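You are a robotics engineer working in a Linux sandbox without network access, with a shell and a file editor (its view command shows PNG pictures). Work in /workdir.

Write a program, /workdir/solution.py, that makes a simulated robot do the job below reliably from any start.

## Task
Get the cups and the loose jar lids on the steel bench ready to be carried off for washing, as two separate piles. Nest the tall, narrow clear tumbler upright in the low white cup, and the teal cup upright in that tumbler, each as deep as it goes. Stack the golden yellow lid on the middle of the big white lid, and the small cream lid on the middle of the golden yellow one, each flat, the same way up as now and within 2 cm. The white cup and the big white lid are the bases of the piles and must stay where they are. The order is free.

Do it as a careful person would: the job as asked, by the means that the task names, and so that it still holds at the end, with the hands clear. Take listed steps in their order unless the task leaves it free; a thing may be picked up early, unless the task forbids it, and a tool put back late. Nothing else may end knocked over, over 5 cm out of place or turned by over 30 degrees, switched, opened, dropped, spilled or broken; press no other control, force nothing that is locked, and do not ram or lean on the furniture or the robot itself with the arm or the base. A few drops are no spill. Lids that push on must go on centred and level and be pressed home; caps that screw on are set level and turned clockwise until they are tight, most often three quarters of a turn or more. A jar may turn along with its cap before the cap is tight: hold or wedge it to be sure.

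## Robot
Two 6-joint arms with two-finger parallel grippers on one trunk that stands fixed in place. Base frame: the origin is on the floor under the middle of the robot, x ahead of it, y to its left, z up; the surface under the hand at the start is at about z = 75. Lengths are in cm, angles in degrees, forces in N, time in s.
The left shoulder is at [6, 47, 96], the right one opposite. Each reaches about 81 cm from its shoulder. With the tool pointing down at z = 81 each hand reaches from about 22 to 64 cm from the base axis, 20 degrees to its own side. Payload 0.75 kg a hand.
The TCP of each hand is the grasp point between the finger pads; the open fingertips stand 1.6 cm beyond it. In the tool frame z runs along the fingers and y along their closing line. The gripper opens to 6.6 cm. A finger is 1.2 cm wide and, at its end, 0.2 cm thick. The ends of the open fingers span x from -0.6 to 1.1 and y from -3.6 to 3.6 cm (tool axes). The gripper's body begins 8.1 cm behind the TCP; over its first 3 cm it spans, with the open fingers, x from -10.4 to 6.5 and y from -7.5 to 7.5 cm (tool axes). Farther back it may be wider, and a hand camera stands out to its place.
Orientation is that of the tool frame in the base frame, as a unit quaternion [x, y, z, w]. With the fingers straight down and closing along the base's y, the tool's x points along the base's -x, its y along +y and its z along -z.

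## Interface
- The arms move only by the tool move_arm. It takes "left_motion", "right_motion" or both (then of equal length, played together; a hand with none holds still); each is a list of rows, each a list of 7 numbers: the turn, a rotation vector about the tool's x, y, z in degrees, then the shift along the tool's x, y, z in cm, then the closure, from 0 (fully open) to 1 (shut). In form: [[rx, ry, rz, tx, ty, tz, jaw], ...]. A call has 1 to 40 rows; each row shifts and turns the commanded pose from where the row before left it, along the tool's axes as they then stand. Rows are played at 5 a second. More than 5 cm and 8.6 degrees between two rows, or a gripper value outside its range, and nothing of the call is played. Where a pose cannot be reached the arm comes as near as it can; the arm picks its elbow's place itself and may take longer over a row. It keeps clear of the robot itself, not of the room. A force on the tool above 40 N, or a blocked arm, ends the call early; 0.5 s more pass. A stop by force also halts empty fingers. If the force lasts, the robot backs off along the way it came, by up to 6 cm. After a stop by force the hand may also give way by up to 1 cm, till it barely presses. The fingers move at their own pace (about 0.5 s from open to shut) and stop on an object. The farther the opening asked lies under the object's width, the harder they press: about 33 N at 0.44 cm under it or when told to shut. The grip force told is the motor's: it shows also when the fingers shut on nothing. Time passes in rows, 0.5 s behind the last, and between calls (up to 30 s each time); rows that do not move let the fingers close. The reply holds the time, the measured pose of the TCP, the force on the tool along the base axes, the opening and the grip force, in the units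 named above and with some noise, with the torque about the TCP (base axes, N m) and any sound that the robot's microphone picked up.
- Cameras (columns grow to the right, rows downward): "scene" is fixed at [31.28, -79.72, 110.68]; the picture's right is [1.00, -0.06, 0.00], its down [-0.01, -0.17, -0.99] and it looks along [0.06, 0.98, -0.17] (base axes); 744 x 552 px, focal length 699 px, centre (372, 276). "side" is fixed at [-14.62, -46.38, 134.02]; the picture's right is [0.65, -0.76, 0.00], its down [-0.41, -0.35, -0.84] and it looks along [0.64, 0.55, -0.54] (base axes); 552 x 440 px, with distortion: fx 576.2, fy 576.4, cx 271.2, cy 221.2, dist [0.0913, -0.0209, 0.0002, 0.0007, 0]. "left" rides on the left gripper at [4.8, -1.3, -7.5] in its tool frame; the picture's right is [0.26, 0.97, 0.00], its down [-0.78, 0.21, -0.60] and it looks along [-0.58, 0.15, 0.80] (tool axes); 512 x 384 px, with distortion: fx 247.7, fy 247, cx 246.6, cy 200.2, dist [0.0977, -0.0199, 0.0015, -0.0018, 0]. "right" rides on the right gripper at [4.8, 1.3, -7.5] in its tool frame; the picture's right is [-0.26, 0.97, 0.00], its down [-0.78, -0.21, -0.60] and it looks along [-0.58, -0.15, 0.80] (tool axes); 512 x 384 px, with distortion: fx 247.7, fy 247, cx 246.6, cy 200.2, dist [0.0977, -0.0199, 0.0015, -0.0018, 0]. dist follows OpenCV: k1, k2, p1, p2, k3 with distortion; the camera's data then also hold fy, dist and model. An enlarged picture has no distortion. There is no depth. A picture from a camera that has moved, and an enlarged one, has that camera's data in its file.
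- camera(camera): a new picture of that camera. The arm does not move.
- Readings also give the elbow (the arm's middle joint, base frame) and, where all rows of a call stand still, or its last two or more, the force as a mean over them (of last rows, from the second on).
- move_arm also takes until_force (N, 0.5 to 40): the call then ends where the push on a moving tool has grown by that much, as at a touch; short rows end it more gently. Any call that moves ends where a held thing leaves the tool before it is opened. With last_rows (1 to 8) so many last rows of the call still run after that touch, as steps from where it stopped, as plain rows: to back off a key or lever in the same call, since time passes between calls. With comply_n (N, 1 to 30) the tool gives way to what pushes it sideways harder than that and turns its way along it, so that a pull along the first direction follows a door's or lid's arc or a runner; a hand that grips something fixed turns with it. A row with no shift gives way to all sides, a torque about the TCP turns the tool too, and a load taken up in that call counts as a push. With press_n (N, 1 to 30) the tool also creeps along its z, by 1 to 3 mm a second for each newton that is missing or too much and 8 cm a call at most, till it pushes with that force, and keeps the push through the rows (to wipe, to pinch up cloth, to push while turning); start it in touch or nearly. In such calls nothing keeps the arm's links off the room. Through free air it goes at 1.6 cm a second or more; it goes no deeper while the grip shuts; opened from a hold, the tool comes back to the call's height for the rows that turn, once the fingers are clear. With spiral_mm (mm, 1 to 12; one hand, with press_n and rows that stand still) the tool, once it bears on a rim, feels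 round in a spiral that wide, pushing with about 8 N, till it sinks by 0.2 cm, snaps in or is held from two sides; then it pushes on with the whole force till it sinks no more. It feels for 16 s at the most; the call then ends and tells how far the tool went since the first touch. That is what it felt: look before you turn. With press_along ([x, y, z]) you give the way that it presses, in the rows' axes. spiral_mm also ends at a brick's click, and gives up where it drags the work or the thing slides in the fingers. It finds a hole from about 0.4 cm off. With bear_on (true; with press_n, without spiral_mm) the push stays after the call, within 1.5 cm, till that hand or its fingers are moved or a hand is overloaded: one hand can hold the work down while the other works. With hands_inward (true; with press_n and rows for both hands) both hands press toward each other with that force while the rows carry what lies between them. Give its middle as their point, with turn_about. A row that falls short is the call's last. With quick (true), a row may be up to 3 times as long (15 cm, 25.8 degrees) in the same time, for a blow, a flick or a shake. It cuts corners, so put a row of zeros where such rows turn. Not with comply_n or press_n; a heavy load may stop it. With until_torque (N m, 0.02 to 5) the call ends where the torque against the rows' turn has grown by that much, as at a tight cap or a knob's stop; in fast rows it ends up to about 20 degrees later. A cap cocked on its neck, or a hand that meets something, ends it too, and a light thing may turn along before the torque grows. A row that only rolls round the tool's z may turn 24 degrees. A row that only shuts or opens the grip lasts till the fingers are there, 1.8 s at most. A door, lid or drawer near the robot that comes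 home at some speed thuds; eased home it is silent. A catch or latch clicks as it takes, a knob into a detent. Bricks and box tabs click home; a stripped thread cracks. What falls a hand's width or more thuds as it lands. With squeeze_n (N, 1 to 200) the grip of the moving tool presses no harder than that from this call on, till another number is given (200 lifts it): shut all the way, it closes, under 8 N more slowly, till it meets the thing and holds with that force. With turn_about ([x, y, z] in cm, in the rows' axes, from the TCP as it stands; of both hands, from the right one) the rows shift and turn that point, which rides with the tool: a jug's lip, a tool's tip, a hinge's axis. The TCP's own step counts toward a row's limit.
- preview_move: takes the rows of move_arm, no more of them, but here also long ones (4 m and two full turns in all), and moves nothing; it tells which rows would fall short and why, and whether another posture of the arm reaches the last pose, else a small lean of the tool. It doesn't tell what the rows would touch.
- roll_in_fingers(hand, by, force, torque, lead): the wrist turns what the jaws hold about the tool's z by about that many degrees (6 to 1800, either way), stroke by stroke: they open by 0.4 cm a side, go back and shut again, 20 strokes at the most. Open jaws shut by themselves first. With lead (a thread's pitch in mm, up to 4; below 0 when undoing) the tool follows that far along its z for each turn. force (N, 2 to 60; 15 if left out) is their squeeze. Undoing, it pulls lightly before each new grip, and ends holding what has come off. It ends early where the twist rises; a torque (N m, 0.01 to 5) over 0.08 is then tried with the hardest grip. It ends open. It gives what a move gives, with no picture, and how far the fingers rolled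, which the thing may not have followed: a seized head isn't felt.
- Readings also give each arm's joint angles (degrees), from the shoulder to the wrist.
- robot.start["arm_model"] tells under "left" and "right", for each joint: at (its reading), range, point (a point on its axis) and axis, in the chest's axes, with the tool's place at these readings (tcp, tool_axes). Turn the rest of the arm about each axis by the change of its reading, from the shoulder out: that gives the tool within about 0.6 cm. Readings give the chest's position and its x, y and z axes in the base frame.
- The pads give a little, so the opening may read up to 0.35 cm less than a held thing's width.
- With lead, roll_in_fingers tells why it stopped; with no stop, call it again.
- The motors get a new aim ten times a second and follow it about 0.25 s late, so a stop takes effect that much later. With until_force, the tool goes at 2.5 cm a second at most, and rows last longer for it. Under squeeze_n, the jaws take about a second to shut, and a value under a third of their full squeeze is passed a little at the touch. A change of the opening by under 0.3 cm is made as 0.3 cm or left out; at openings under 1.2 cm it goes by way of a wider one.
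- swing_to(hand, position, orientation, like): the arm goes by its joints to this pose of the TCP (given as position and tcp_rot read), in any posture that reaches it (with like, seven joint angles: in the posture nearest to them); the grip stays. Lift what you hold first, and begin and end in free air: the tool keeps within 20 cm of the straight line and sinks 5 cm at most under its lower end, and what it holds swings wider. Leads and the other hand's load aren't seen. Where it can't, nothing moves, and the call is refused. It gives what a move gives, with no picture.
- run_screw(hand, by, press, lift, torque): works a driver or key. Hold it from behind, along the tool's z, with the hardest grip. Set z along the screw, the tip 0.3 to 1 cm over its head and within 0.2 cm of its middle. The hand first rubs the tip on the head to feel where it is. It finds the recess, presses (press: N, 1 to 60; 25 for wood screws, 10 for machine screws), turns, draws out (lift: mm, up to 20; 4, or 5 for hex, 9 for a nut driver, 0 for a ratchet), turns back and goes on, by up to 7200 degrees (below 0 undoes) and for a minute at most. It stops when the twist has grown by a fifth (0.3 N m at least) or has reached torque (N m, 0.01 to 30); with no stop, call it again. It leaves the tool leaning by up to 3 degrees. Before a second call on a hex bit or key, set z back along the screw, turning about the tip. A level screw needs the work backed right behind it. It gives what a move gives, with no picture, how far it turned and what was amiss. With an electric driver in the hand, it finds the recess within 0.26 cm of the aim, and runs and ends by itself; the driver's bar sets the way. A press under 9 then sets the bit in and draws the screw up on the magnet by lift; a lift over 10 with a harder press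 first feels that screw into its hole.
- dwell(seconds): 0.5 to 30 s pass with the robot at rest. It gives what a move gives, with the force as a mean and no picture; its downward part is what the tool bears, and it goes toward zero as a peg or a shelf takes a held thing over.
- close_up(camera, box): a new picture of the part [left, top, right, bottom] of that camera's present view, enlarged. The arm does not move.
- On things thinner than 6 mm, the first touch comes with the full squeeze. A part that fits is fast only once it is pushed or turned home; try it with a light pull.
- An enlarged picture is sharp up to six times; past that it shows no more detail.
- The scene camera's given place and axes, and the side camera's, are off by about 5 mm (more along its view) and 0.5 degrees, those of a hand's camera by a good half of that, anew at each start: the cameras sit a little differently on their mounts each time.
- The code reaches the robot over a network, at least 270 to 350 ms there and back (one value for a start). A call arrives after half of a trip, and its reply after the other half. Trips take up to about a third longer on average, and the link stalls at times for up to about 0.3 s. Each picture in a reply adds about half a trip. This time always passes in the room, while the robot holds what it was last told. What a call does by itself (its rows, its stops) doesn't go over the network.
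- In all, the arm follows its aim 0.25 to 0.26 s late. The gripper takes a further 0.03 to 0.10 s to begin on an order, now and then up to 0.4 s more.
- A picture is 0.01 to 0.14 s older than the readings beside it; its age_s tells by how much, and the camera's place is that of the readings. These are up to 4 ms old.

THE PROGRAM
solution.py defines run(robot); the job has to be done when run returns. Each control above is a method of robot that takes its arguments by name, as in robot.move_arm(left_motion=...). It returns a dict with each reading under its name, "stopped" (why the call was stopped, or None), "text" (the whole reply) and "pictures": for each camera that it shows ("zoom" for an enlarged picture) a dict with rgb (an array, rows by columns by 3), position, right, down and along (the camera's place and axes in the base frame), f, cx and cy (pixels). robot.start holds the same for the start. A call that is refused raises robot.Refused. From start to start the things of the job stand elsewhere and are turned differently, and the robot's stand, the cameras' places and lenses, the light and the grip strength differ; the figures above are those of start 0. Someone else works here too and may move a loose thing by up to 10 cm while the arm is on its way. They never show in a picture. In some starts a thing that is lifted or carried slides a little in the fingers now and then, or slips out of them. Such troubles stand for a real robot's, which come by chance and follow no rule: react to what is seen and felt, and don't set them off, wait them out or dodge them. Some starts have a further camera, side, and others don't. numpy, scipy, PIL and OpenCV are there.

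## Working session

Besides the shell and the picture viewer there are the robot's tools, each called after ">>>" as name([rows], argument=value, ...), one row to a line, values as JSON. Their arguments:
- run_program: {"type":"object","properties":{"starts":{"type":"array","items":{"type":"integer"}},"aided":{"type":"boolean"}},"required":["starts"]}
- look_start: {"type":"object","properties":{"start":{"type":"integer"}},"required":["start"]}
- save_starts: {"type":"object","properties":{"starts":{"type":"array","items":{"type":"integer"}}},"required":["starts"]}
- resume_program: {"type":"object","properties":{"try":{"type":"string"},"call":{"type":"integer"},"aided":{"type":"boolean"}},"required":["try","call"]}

Start 0 reads:
t: 0.0
left_position: [28.38, 6.28, 109.97]
left_tcp_rot: [0.0, 1.0, 0.007, -0.004]
left_contact_force: [-0.6, 1.2, -1.4]
left_wrist_torque: [-0.09, -0.03, 0.0]
left_width: 6.6
left_finger_force: 0.1
left_joint angles: [61.2, 25.5, 0.0, 46.1, 0.0, 109.3, 61.2]
left_elbow: [14.8, 31.0, 120.5]
right_position: [32.75, -26.11, 110.09]
right_tcp_rot: [-0.001, 1.0, -0.003, -0.003]
right_contact_force: [-0.6, -0.9, -0.9]
right_wrist_torque: [-0.02, 0.0, -0.02]
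right_width: 6.6
right_finger_force: 0.0
right_joint angles: [38.0, -3.0, 0.0, 85.7, -0.1, 97.8, 37.9]
right_elbow: [9.4, -44.32, 126.3]
chest position: [0.02, 0.01, 96.01]
chest axes: [[1.0, 0.0, 0.0], [0.0, 1.0, 0.0], [0.0, 0.0, 1.0]]
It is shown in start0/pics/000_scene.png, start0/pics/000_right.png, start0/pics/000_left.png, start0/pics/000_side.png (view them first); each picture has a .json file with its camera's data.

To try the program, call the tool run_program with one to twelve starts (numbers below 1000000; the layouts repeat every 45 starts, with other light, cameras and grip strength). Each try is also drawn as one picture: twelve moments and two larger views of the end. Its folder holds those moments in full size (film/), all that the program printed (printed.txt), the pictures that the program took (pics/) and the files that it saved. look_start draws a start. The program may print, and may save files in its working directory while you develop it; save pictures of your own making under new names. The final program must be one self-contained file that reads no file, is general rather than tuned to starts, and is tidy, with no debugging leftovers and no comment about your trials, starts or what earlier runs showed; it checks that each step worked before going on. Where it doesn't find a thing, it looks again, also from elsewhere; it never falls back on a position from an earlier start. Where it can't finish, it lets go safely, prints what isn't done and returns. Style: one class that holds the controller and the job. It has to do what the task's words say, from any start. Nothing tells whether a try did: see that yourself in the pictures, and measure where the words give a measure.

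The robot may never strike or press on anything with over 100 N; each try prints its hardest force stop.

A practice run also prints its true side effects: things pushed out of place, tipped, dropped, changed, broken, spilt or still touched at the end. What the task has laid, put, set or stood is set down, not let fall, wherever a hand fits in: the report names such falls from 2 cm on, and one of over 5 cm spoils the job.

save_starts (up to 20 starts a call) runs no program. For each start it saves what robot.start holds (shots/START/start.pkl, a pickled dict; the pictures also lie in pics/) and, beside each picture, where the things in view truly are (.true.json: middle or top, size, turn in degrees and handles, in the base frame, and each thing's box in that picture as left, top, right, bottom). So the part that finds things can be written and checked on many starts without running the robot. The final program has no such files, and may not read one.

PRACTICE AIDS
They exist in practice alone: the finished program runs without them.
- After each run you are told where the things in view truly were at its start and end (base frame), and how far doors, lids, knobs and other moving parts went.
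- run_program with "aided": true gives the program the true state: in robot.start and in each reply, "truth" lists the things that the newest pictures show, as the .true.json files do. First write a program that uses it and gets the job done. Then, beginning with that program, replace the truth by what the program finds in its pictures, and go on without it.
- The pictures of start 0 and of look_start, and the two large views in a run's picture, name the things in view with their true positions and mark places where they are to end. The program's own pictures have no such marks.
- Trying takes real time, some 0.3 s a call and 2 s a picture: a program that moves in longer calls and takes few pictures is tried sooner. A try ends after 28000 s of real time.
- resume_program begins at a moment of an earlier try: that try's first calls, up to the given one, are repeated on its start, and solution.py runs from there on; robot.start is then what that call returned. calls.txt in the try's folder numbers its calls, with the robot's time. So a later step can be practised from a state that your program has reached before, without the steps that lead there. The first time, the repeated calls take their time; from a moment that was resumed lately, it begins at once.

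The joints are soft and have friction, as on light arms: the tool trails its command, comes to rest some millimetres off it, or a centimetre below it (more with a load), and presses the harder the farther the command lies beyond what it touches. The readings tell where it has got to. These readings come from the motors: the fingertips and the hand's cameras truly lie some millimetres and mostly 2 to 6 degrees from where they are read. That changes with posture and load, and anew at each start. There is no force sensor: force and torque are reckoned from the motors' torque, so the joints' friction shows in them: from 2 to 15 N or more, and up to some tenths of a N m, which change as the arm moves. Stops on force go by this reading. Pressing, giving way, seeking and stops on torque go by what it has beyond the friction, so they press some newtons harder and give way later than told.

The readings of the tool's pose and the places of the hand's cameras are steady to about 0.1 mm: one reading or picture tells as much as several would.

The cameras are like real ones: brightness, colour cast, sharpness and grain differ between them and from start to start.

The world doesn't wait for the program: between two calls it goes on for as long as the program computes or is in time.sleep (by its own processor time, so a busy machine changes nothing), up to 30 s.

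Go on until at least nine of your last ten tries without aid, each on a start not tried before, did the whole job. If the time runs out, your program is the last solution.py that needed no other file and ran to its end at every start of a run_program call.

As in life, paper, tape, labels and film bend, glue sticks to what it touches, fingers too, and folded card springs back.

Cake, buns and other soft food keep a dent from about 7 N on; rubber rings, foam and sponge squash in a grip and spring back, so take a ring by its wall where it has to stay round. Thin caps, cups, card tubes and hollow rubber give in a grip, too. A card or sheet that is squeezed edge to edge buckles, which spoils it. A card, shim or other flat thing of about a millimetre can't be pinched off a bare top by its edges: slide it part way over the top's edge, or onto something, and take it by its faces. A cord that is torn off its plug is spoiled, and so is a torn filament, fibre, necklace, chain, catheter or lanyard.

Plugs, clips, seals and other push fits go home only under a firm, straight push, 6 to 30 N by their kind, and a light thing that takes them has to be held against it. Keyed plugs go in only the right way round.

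```bash
cd /workdir; ls -laR . | head -50; cat start0/pics/*.json; nproc; free -g; python3 -c "import cv2, scipy, numpy; print(cv2.__version__, scipy.__version__, numpy.__version__)"; python3 --version; pip list 2>/dev/null
```

```text
.:
total 16
drwxr-xr-x  4 agent agent 4096 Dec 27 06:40 .
drwxr-xr-x 22 root  root  4096 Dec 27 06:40 ..
drwxr-xr-x  2 agent agent 4096 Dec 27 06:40 pics
drwxr-xr-x  3 agent agent 4096 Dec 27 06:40 start0

./pics:
total 8
drwxr-xr-x 2 agent agent 4096 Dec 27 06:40 .
drwxr-xr-x 4 agent agent 4096 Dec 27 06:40 ..

./start0:
total 12
drwxr-xr-x 3 agent agent 4096 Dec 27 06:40 .
drwxr-xr-x 4 agent agent 4096 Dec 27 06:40 ..
drwxr-xr-x 2 agent agent 4096 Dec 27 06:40 pics

./start0/pics:
total 1500
drwxr-xr-x 2 agent agent   4096 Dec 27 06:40 .
drwxr-xr-x 3 agent agent   4096 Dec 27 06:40 ..
-rw-r--r-- 1 agent agent    273 Jan  1  1970 000_left.json
-rw-r--r-- 1 agent agent 278800 Jan  1  1970 000_left.png
-rw-r--r-- 1 agent agent    278 Jan  1  1970 000_right.json
-rw-r--r-- 1 agent agent 234270 Jan  1  1970 000_right.png
-rw-r--r-- 1 agent agent    195 Jan  1  1970 000_scene.json
-rw-r--r-- 1 agent agent 622917 Jan  1  1970 000_scene.png
-rw-r--r-- 1 agent agent    276 Jan  1  1970 000_side.json
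-rw-r--r-- 1 agent agent 362974 Jan  1  1970 000_side.png
{"position": [23.59, 4.83, 117.46], "right": [-0.2544, 0.967, 0.0125], "down": [0.7806, 0.1977, 0.5929], "along": [0.5709, 0.1605, -0.8051], "f": 247.7, "cx": 246.6, "cy": 200.2, "fy": 247.0, "dist": [0.0977, -0.0199, 0.0015, -0.0018, 0], "model": "radial", "age_s": 0.051}{"position": [28.05, -24.72, 117.54], "right": [0.2557, 0.9667, -0.0109], "down": [0.7799, -0.1996, 0.5933], "along": [0.5713, -0.1602, -0.8049], "f": 247.7, "cx": 246.6, "cy": 200.2, "fy": 247.0, "dist": [0.0977, -0.0199, 0.0015, -0.0018, 0], "model": "radial", "age_s": 0.049}{"position": [31.28, -79.72, 110.68], "right": [0.9983, -0.0584, 0.0], "down": [-0.01, -0.1708, -0.9853], "along": [0.0576, 0.9836, -0.1711], "f": 698.8, "cx": 372.0, "cy": 276.0, "age_s": 0.024}{"position": [-14.62, -46.38, 134.02], "right": [0.6542, -0.7563, 0.0], "down": [-0.4052, -0.3505, -0.8444], "along": [0.6386, 0.5524, -0.5357], "f": 576.2, "cx": 271.2, "cy": 221.2, "fy": 576.4, "dist": [0.0913, -0.0209, 0.0002, 0.0007, 0], "model": "radial", "age_s": 0.026}2
               total        used        free      shared  buff/cache   available
Mem:               3           0           3           0           0           3
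Swap:              0           0           0
4.12.0 1.16.1 2.3.5
Python 3.13.15
```

View /workdir/start0/pics/000_scene.png

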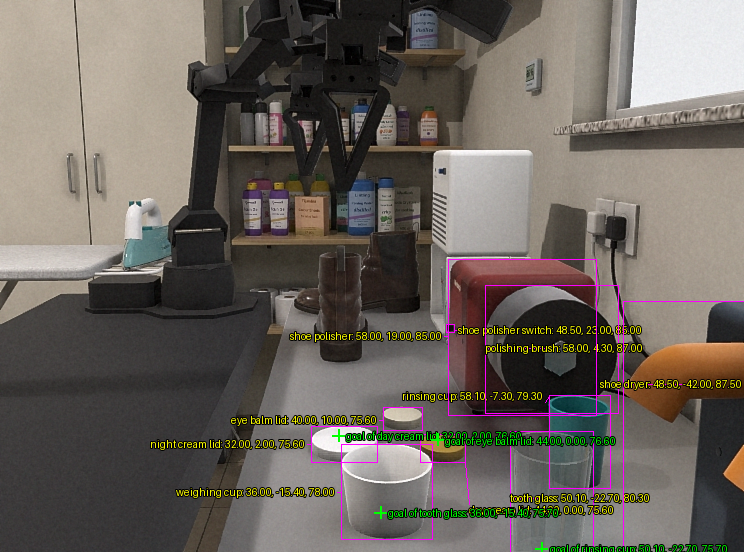

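View /workdir/start0/pics/000_right.png

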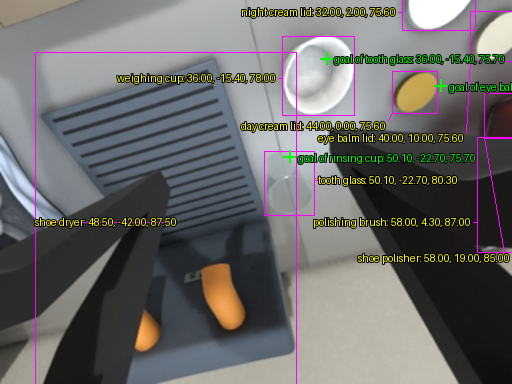

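View /workdir/start0/pics/000_left.png

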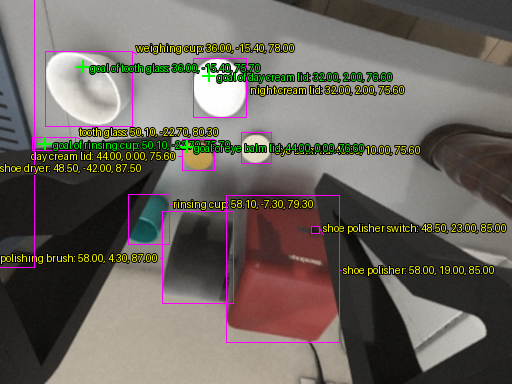

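View /workdir/start0/pics/000_side.png

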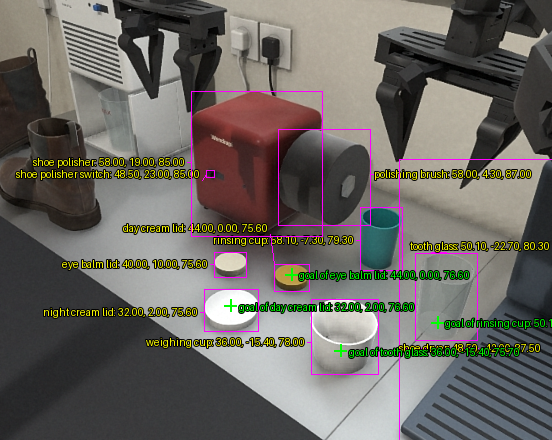

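>>> save_starts(starts=[0,1,2,3,4,5,6,7,8,9,10,11,12,13,14,15,16,17,18,19])

```text
shots/0: start.pkl, pics/000_scene.true.json, pics/000_right.true.json, pics/000_left.true.json, pics/000_side.true.json
shots/1: start.pkl, pics/000_scene.true.json, pics/000_right.true.json, pics/000_left.true.json, pics/000_side.true.json
shots/2: start.pkl, pics/000_scene.true.json, pics/000_right.true.json, pics/000_left.true.json, pics/000_side.true.json
shots/3: start.pkl, pics/000_scene.true.json, pics/000_right.true.json, pics/000_left.true.json, pics/000_side.true.json
shots/4: start.pkl, pics/000_scene.true.json, pics/000_right.true.json, pics/000_left.true.json, pics/000_side.true.json
shots/5: start.pkl, pics/000_scene.true.json, pics/000_right.true.json, pics/000_left.true.json, pics/000_side.true.json
shots/6: start.pkl, pics/000_scene.true.json, pics/000_right.true.json, pics/000_left.true.json, pics/000_side.true.json
shots/7: start.pkl, pics/000_scene.true.json, pics/000_right.true.json, pics/000_left.true.json, pics/000_side.true.json
shots/8: start.pkl, pics/000_scene.true.json, pics/000_right.true.json, pics/000_left.true.json, pics/000_side.true.json
shots/9: start.pkl, pics/000_scene.true.json, pics/000_right.true.json, pics/000_left.true.json, pics/000_side.true.json
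shots/10: start.pkl, pics/000_scene.true.json, pics/000_right.true.json, pics/000_left.true.json, pics/000_side.true.json
shots/11: start.pkl, pics/000_scene.true.json, pics/000_right.true.json, pics/000_left.true.json, pics/000_side.true.json
shots/12: start.pkl, pics/000_scene.true.json, pics/000_right.true.json, pics/000_left.true.json, pics/000_side.true.json
shots/13: start.pkl, pics/000_scene.true.json, pics/000_right.true.json, pics/000_left.true.json, pics/000_side.true.json
shots/14: start.pkl, pics/000_scene.true.json, pics/000_right.true.json, pics/000_left.true.json, pics/000_side.true.json
shots/15: start.pkl, pics/000_scene.true.json, pics/000_right.true.json, pics/000_left.true.json, pics/000_side.true.json
shots/16: start.pkl, pics/000_scene.true.json, pics/000_right.true.json, pics/000_left.true.json, pics/000_side.true.json
shots/17: start.pkl, pics/000_scene.true.json, pics/000_right.true.json, pics/000_left.true.json, pics/000_side.true.json
shots/18: start.pkl, pics/000_scene.true.json, pics/000_right.true.json, pics/000_left.true.json, pics/000_side.true.json
shots/19: start.pkl, pics/000_scene.true.json, pics/000_right.true.json, pics/000_left.true.json, pics/000_side.true.json
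```

```bash
cd /workdir; ls -R shots/0; cat shots/0/pics/000_scene.true.json; echo; python3 -c "
import pickle
s=pickle.load(open('shots/0/start.pkl','rb'))
for k,v in s.items():
    if k=='pictures':
        for c,p in v.items(): print(c,{a:(b if a!='rgb' else b.shape) for a,b in p.items()})
    else: print(k,v)
"
```

```text
shots/0:
pics
start.pkl

shots/0/pics:
000_left.json
000_left.png
000_left.true.json
000_right.json
000_right.png
000_right.true.json
000_scene.json
000_scene.png
000_scene.true.json
000_side.json
000_side.png
000_side.true.json
{"time_s": 0.0, "things": [{"name": "tooth glass", "centre": [50.1, -22.7, 80.3], "size": [7.2, 6.8, 10.5], "yaw": -96.0, "tilt": 0, "foot_top_z": [75.0, 85.5], "box": [510, 431, 593, 552]}, {"name": "weighing cup", "centre": [36.0, -15.4, 78.0], "size": [9.0, 8.6, 6.0], "yaw": 20.0, "tilt": 0, "foot_top_z": [75.0, 81.0], "box": [341, 444, 432, 539]}, {"name": "rinsing cup", "centre": [58.1, -7.3, 79.3], "size": [6.6, 6.3, 8.5], "yaw": 14.0, "tilt": 0, "foot_top_z": [75.0, 83.5], "box": [549, 395, 610, 488]}, {"name": "day cream lid", "centre": [44.0, 0.0, 75.6], "size": [5.6, 5.6, 1.3], "yaw": 90.0, "tilt": 0, "foot_top_z": [75.0, 76.3], "box": [420, 434, 465, 462]}, {"name": "night cream lid", "centre": [32.0, 2.0, 75.6], "size": [8.2, 8.2, 1.3], "yaw": 90.0, "tilt": 0, "foot_top_z": [75.0, 76.3], "box": [311, 426, 377, 462]}, {"name": "eye balm lid", "centre": [40.0, 10.0, 75.6], "size": [5.4, 5.4, 1.3], "yaw": 90.0, "tilt": 0, "foot_top_z": [75.0, 76.3], "box": [383, 407, 422, 430]}, {"name": "shoe polisher switch", "centre": [48.5, 23.0, 85.0], "handles": [[48.3, 23.0, 85.0]], "moves": "slides", "axis": [0.0, -1.0, 0.0], "now": 0.0, "shut_open": [0.0, 2.2], "box": [446, 324, 454, 332]}, {"name": "polishing brush", "centre":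 [58.0, 4.3, 87.0], "moves": "turns", "axis": [0.0, -1.0, 0.0], "pivot": [58.0, 9.0, 87.0], "now": -0.0, "shut_open": [0.0, 360.0], "box": [485, 285, 618, 413]}, {"name": "shoe dryer", "centre": [48.5, -42.0, 87.5], "size": [28.0, 37.0, 25.0], "yaw": -90.0, "tilt": 0, "foot_top_z": [75.0, 100.0], "box": [623, 301, 744, 552]}, {"name": "shoe polisher", "centre": [58.0, 19.0, 85.0], "size": [20.0, 18.0, 20.0], "yaw": -90.0, "tilt": 0, "foot_top_z": [75.0, 95.0], "box": [448, 259, 596, 415]}]}
stopped None
text t: 0.0
left_position: [28.38, 6.28, 109.97]
left_tcp_rot: [0.0, 1.0, 0.007, -0.004]
left_contact_force: [-0.6, 1.2, -1.4]
left_wrist_torque: [-0.09, -0.03, 0.0]
left_width: 6.6
left_finger_force: 0.1
left_joint angles: [61.2, 25.5, 0.0, 46.1, 0.0, 109.3, 61.2]
left_elbow: [14.8, 31.0, 120.5]
right_position: [32.75, -26.11, 110.09]
right_tcp_rot: [-0.001, 1.0, -0.003, -0.003]
right_contact_force: [-0.6, -0.9, -0.9]
right_wrist_torque: [-0.02, 0.0, -0.02]
right_width: 6.6
right_finger_force: 0.0
right_joint angles: [38.0, -3.0, 0.0, 85.7, -0.1, 97.8, 37.9]
right_elbow: [9.4, -44.32, 126.3]
chest position: [0.02, 0.01, 96.01]
chest axes: [[1.0, 0.0, 0.0], [0.0, 1.0, 0.0], [0.0, 0.0, 1.0]]
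t 0.0
left_position [28.38, 6.28, 109.97]
left_tcp_rot [0.0, 1.0, 0.007, -0.004]
left_contact_force [-0.6, 1.2, -1.4]
left_wrist_torque [-0.09, -0.03, 0.0]
left_width 6.6
left_finger_force 0.1
left_joint angles [61.2, 25.5, 0.0, 46.1, 0.0, 109.3, 61.2]
left_elbow [14.8, 31.0, 120.5]
right_position [32.75, -26.11, 110.09]
right_tcp_rot [-0.001, 1.0, -0.003, -0.003]
right_contact_force [-0.6, -0.9, -0.9]
right_wrist_torque [-0.02, 0.0, -0.02]
right_width 6.6
right_finger_force 0.0
right_joint angles [38.0, -3.0, 0.0, 85.7, -0.1, 97.8, 37.9]
right_elbow [9.4, -44.32, 126.3]
chest position [0.02, 0.01, 96.01]
chest axes [[1.0, 0.0, 0.0], [0.0, 1.0, 0.0], [0.0, 0.0, 1.0]]
scene {'position': array([ 31.28, -79.72, 110.68]), 'right': array([ 0.9983, -0.0584,  0.    ]), 'down': array([-0.01  , -0.1708, -0.9853]), 'along': array([ 0.0576,  0.9836, -0.1711]), 'f': 698.8, 'cx': 372.0, 'cy': 276.0, 'age_s': 0.024, 'rgb': (552, 744, 3)}
right {'position': array([ 28.05, -24.72, 117.54]), 'right': array([ 0.2557,  0.9667, -0.0109]), 'down': array([ 0.7799, -0.1996,  0.5933]), 'along': array([ 0.5713, -0.1602, -0.8049]), 'f': 247.7, 'cx': 246.6, 'cy': 200.2, 'fy': 247.0, 'dist': array([ 0.0977, -0.0199,  0.0015, -0.0018,  0.    ]), 'model': 'radial', 'age_s': 0.049, 'rgb': (384, 512, 3)}
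left {'position': array([ 23.59,   4.83, 117.46]), 'right': array([-0.2544,  0.967 ,  0.0125]), 'down': array([0.7806, 0.1977, 0.5929]), 'along': array([ 0.5709,  0.1605, -0.8051]), 'f': 247.7, 'cx': 246.6, 'cy': 200.2, 'fy': 247.0, 'dist': array([ 0.0977, -0.0199,  0.0015, -0.0018,  0.    ]), 'model': 'radial', 'age_s': 0.051, 'rgb': (384, 512, 3)}
side {'position': array([-14.62, -46.38, 134.02]), 'right': array([ 0.6542, -0.7563,  0.    ]), 'down': array([-0.4052, -0.3505, -0.8444]), 'along': array([ 0.6386,  0.5524, -0.5357]), 'f': 576.2, 'cx': 271.2, 'cy': 221.2, 'fy': 576.4, 'dist': array([ 0.0913, -0.0209,  0.0002,  0.0007,  0.    ]), 'model': 'radial', 'age_s': 0.026, 'rgb': (440, 552, 3)}
arm_model {'left': {'at': [61.23, 25.55, 0.0, 46.09, -0.01, 109.26, 61.17], 'range': [[-175.0, 175.0], [-104.0, 70.0], [0.0, 0.0], [2.0, 178.0], [-175.0, 175.0], [-105.0, 126.0], [-175.0, 175.0]], 'point': [[6.0, 47.0, -4.8], [6.0, 47.0, 0.0], [6.0, 47.0, 0.0], [14.81, 30.95, 24.5], [23.95, 14.31, 30.8], [28.52, 5.99, 33.95], [28.44, 6.14, 23.48]], 'axis': [[0.0, 0.0, -1.0], [0.8766, 0.4813, 0.0], [0.0, 0.0, 0.0], [0.8766, 0.4813, 0.0], [-0.4568, 0.8319, -0.3151], [0.8765, 0.4814, 0.0002], [0.0073, -0.0138, 0.9999]], 'slides': [False, False, False, False, False, False, False], 'tcp': [28.38, 6.27, 13.98], 'tool_axes': [[-1.0, 0.0001, 0.0065], [0.0002, 0.9999, 0.0138], [-0.0065, 0.0138, -0.9999]]}, 'right': {'at': [38.04, -3.0, 0.0, 85.74, -0.06, 97.8, 37.91], 'range': [[-175.0, 175.0], [-104.0, 70.0], [0.0, 0.0], [2.0, 178.0], [-175.0, 175.0], [-105.0, 126.0], [-175.0, 175.0]], 'point': [[6.0, -47.0, -4.81], [6.0, -47.0, 0.0], [6.0, -47.0, 0.0], [9.45, -44.3, 30.27], [25.07, -32.08, 32.8], [32.88, -25.97, 34.06], [32.81, -26.03, 23.59]], 'axis': [[0.0, 0.0, 1.0], [-0.6162, 0.7876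, 0.0], [0.0, 0.0, 0.0], [-0.6162, 0.7876, 0.0], [0.7812, 0.6113, 0.1264], [-0.6161, 0.7877, -0.0011], [-0.0067, -0.0066, -1.0]], 'slides': [False, False, False, False, False, False, False], 'tcp': [32.76, -26.1, 14.09], 'tool_axes': [[-1.0, -0.0014, 0.0059], [-0.0015, 1.0, -0.0066], [-0.0059, -0.0066, -1.0]]}}
```

>>> save_starts(starts=[20,21,22,23,24,25,26,27,28,29])

```text
shots/20: start.pkl, pics/000_scene.true.json, pics/000_right.true.json, pics/000_left.true.json, pics/000_side.true.json
shots/21: start.pkl, pics/000_scene.true.json, pics/000_right.true.json, pics/000_left.true.json, pics/000_side.true.json
shots/22: start.pkl, pics/000_scene.true.json, pics/000_right.true.json, pics/000_left.true.json, pics/000_side.true.json
shots/23: start.pkl, pics/000_scene.true.json, pics/000_right.true.json, pics/000_left.true.json, pics/000_side.true.json
shots/24: start.pkl, pics/000_scene.true.json, pics/000_right.true.json, pics/000_left.true.json, pics/000_side.true.json
shots/25: start.pkl, pics/000_scene.true.json, pics/000_right.true.json, pics/000_left.true.json, pics/000_side.true.json
shots/26: start.pkl, pics/000_scene.true.json, pics/000_right.true.json, pics/000_left.true.json, pics/000_side.true.json
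shots/27: start.pkl, pics/000_scene.true.json, pics/000_right.true.json, pics/000_left.true.json, pics/000_side.true.json
shots/28: start.pkl, pics/000_scene.true.json, pics/000_right.true.json, pics/000_left.true.json, pics/000_side.true.json
shots/29: start.pkl, pics/000_scene.true.json, pics/000_right.true.json, pics/000_left.true.json, pics/000_side.true.json
```

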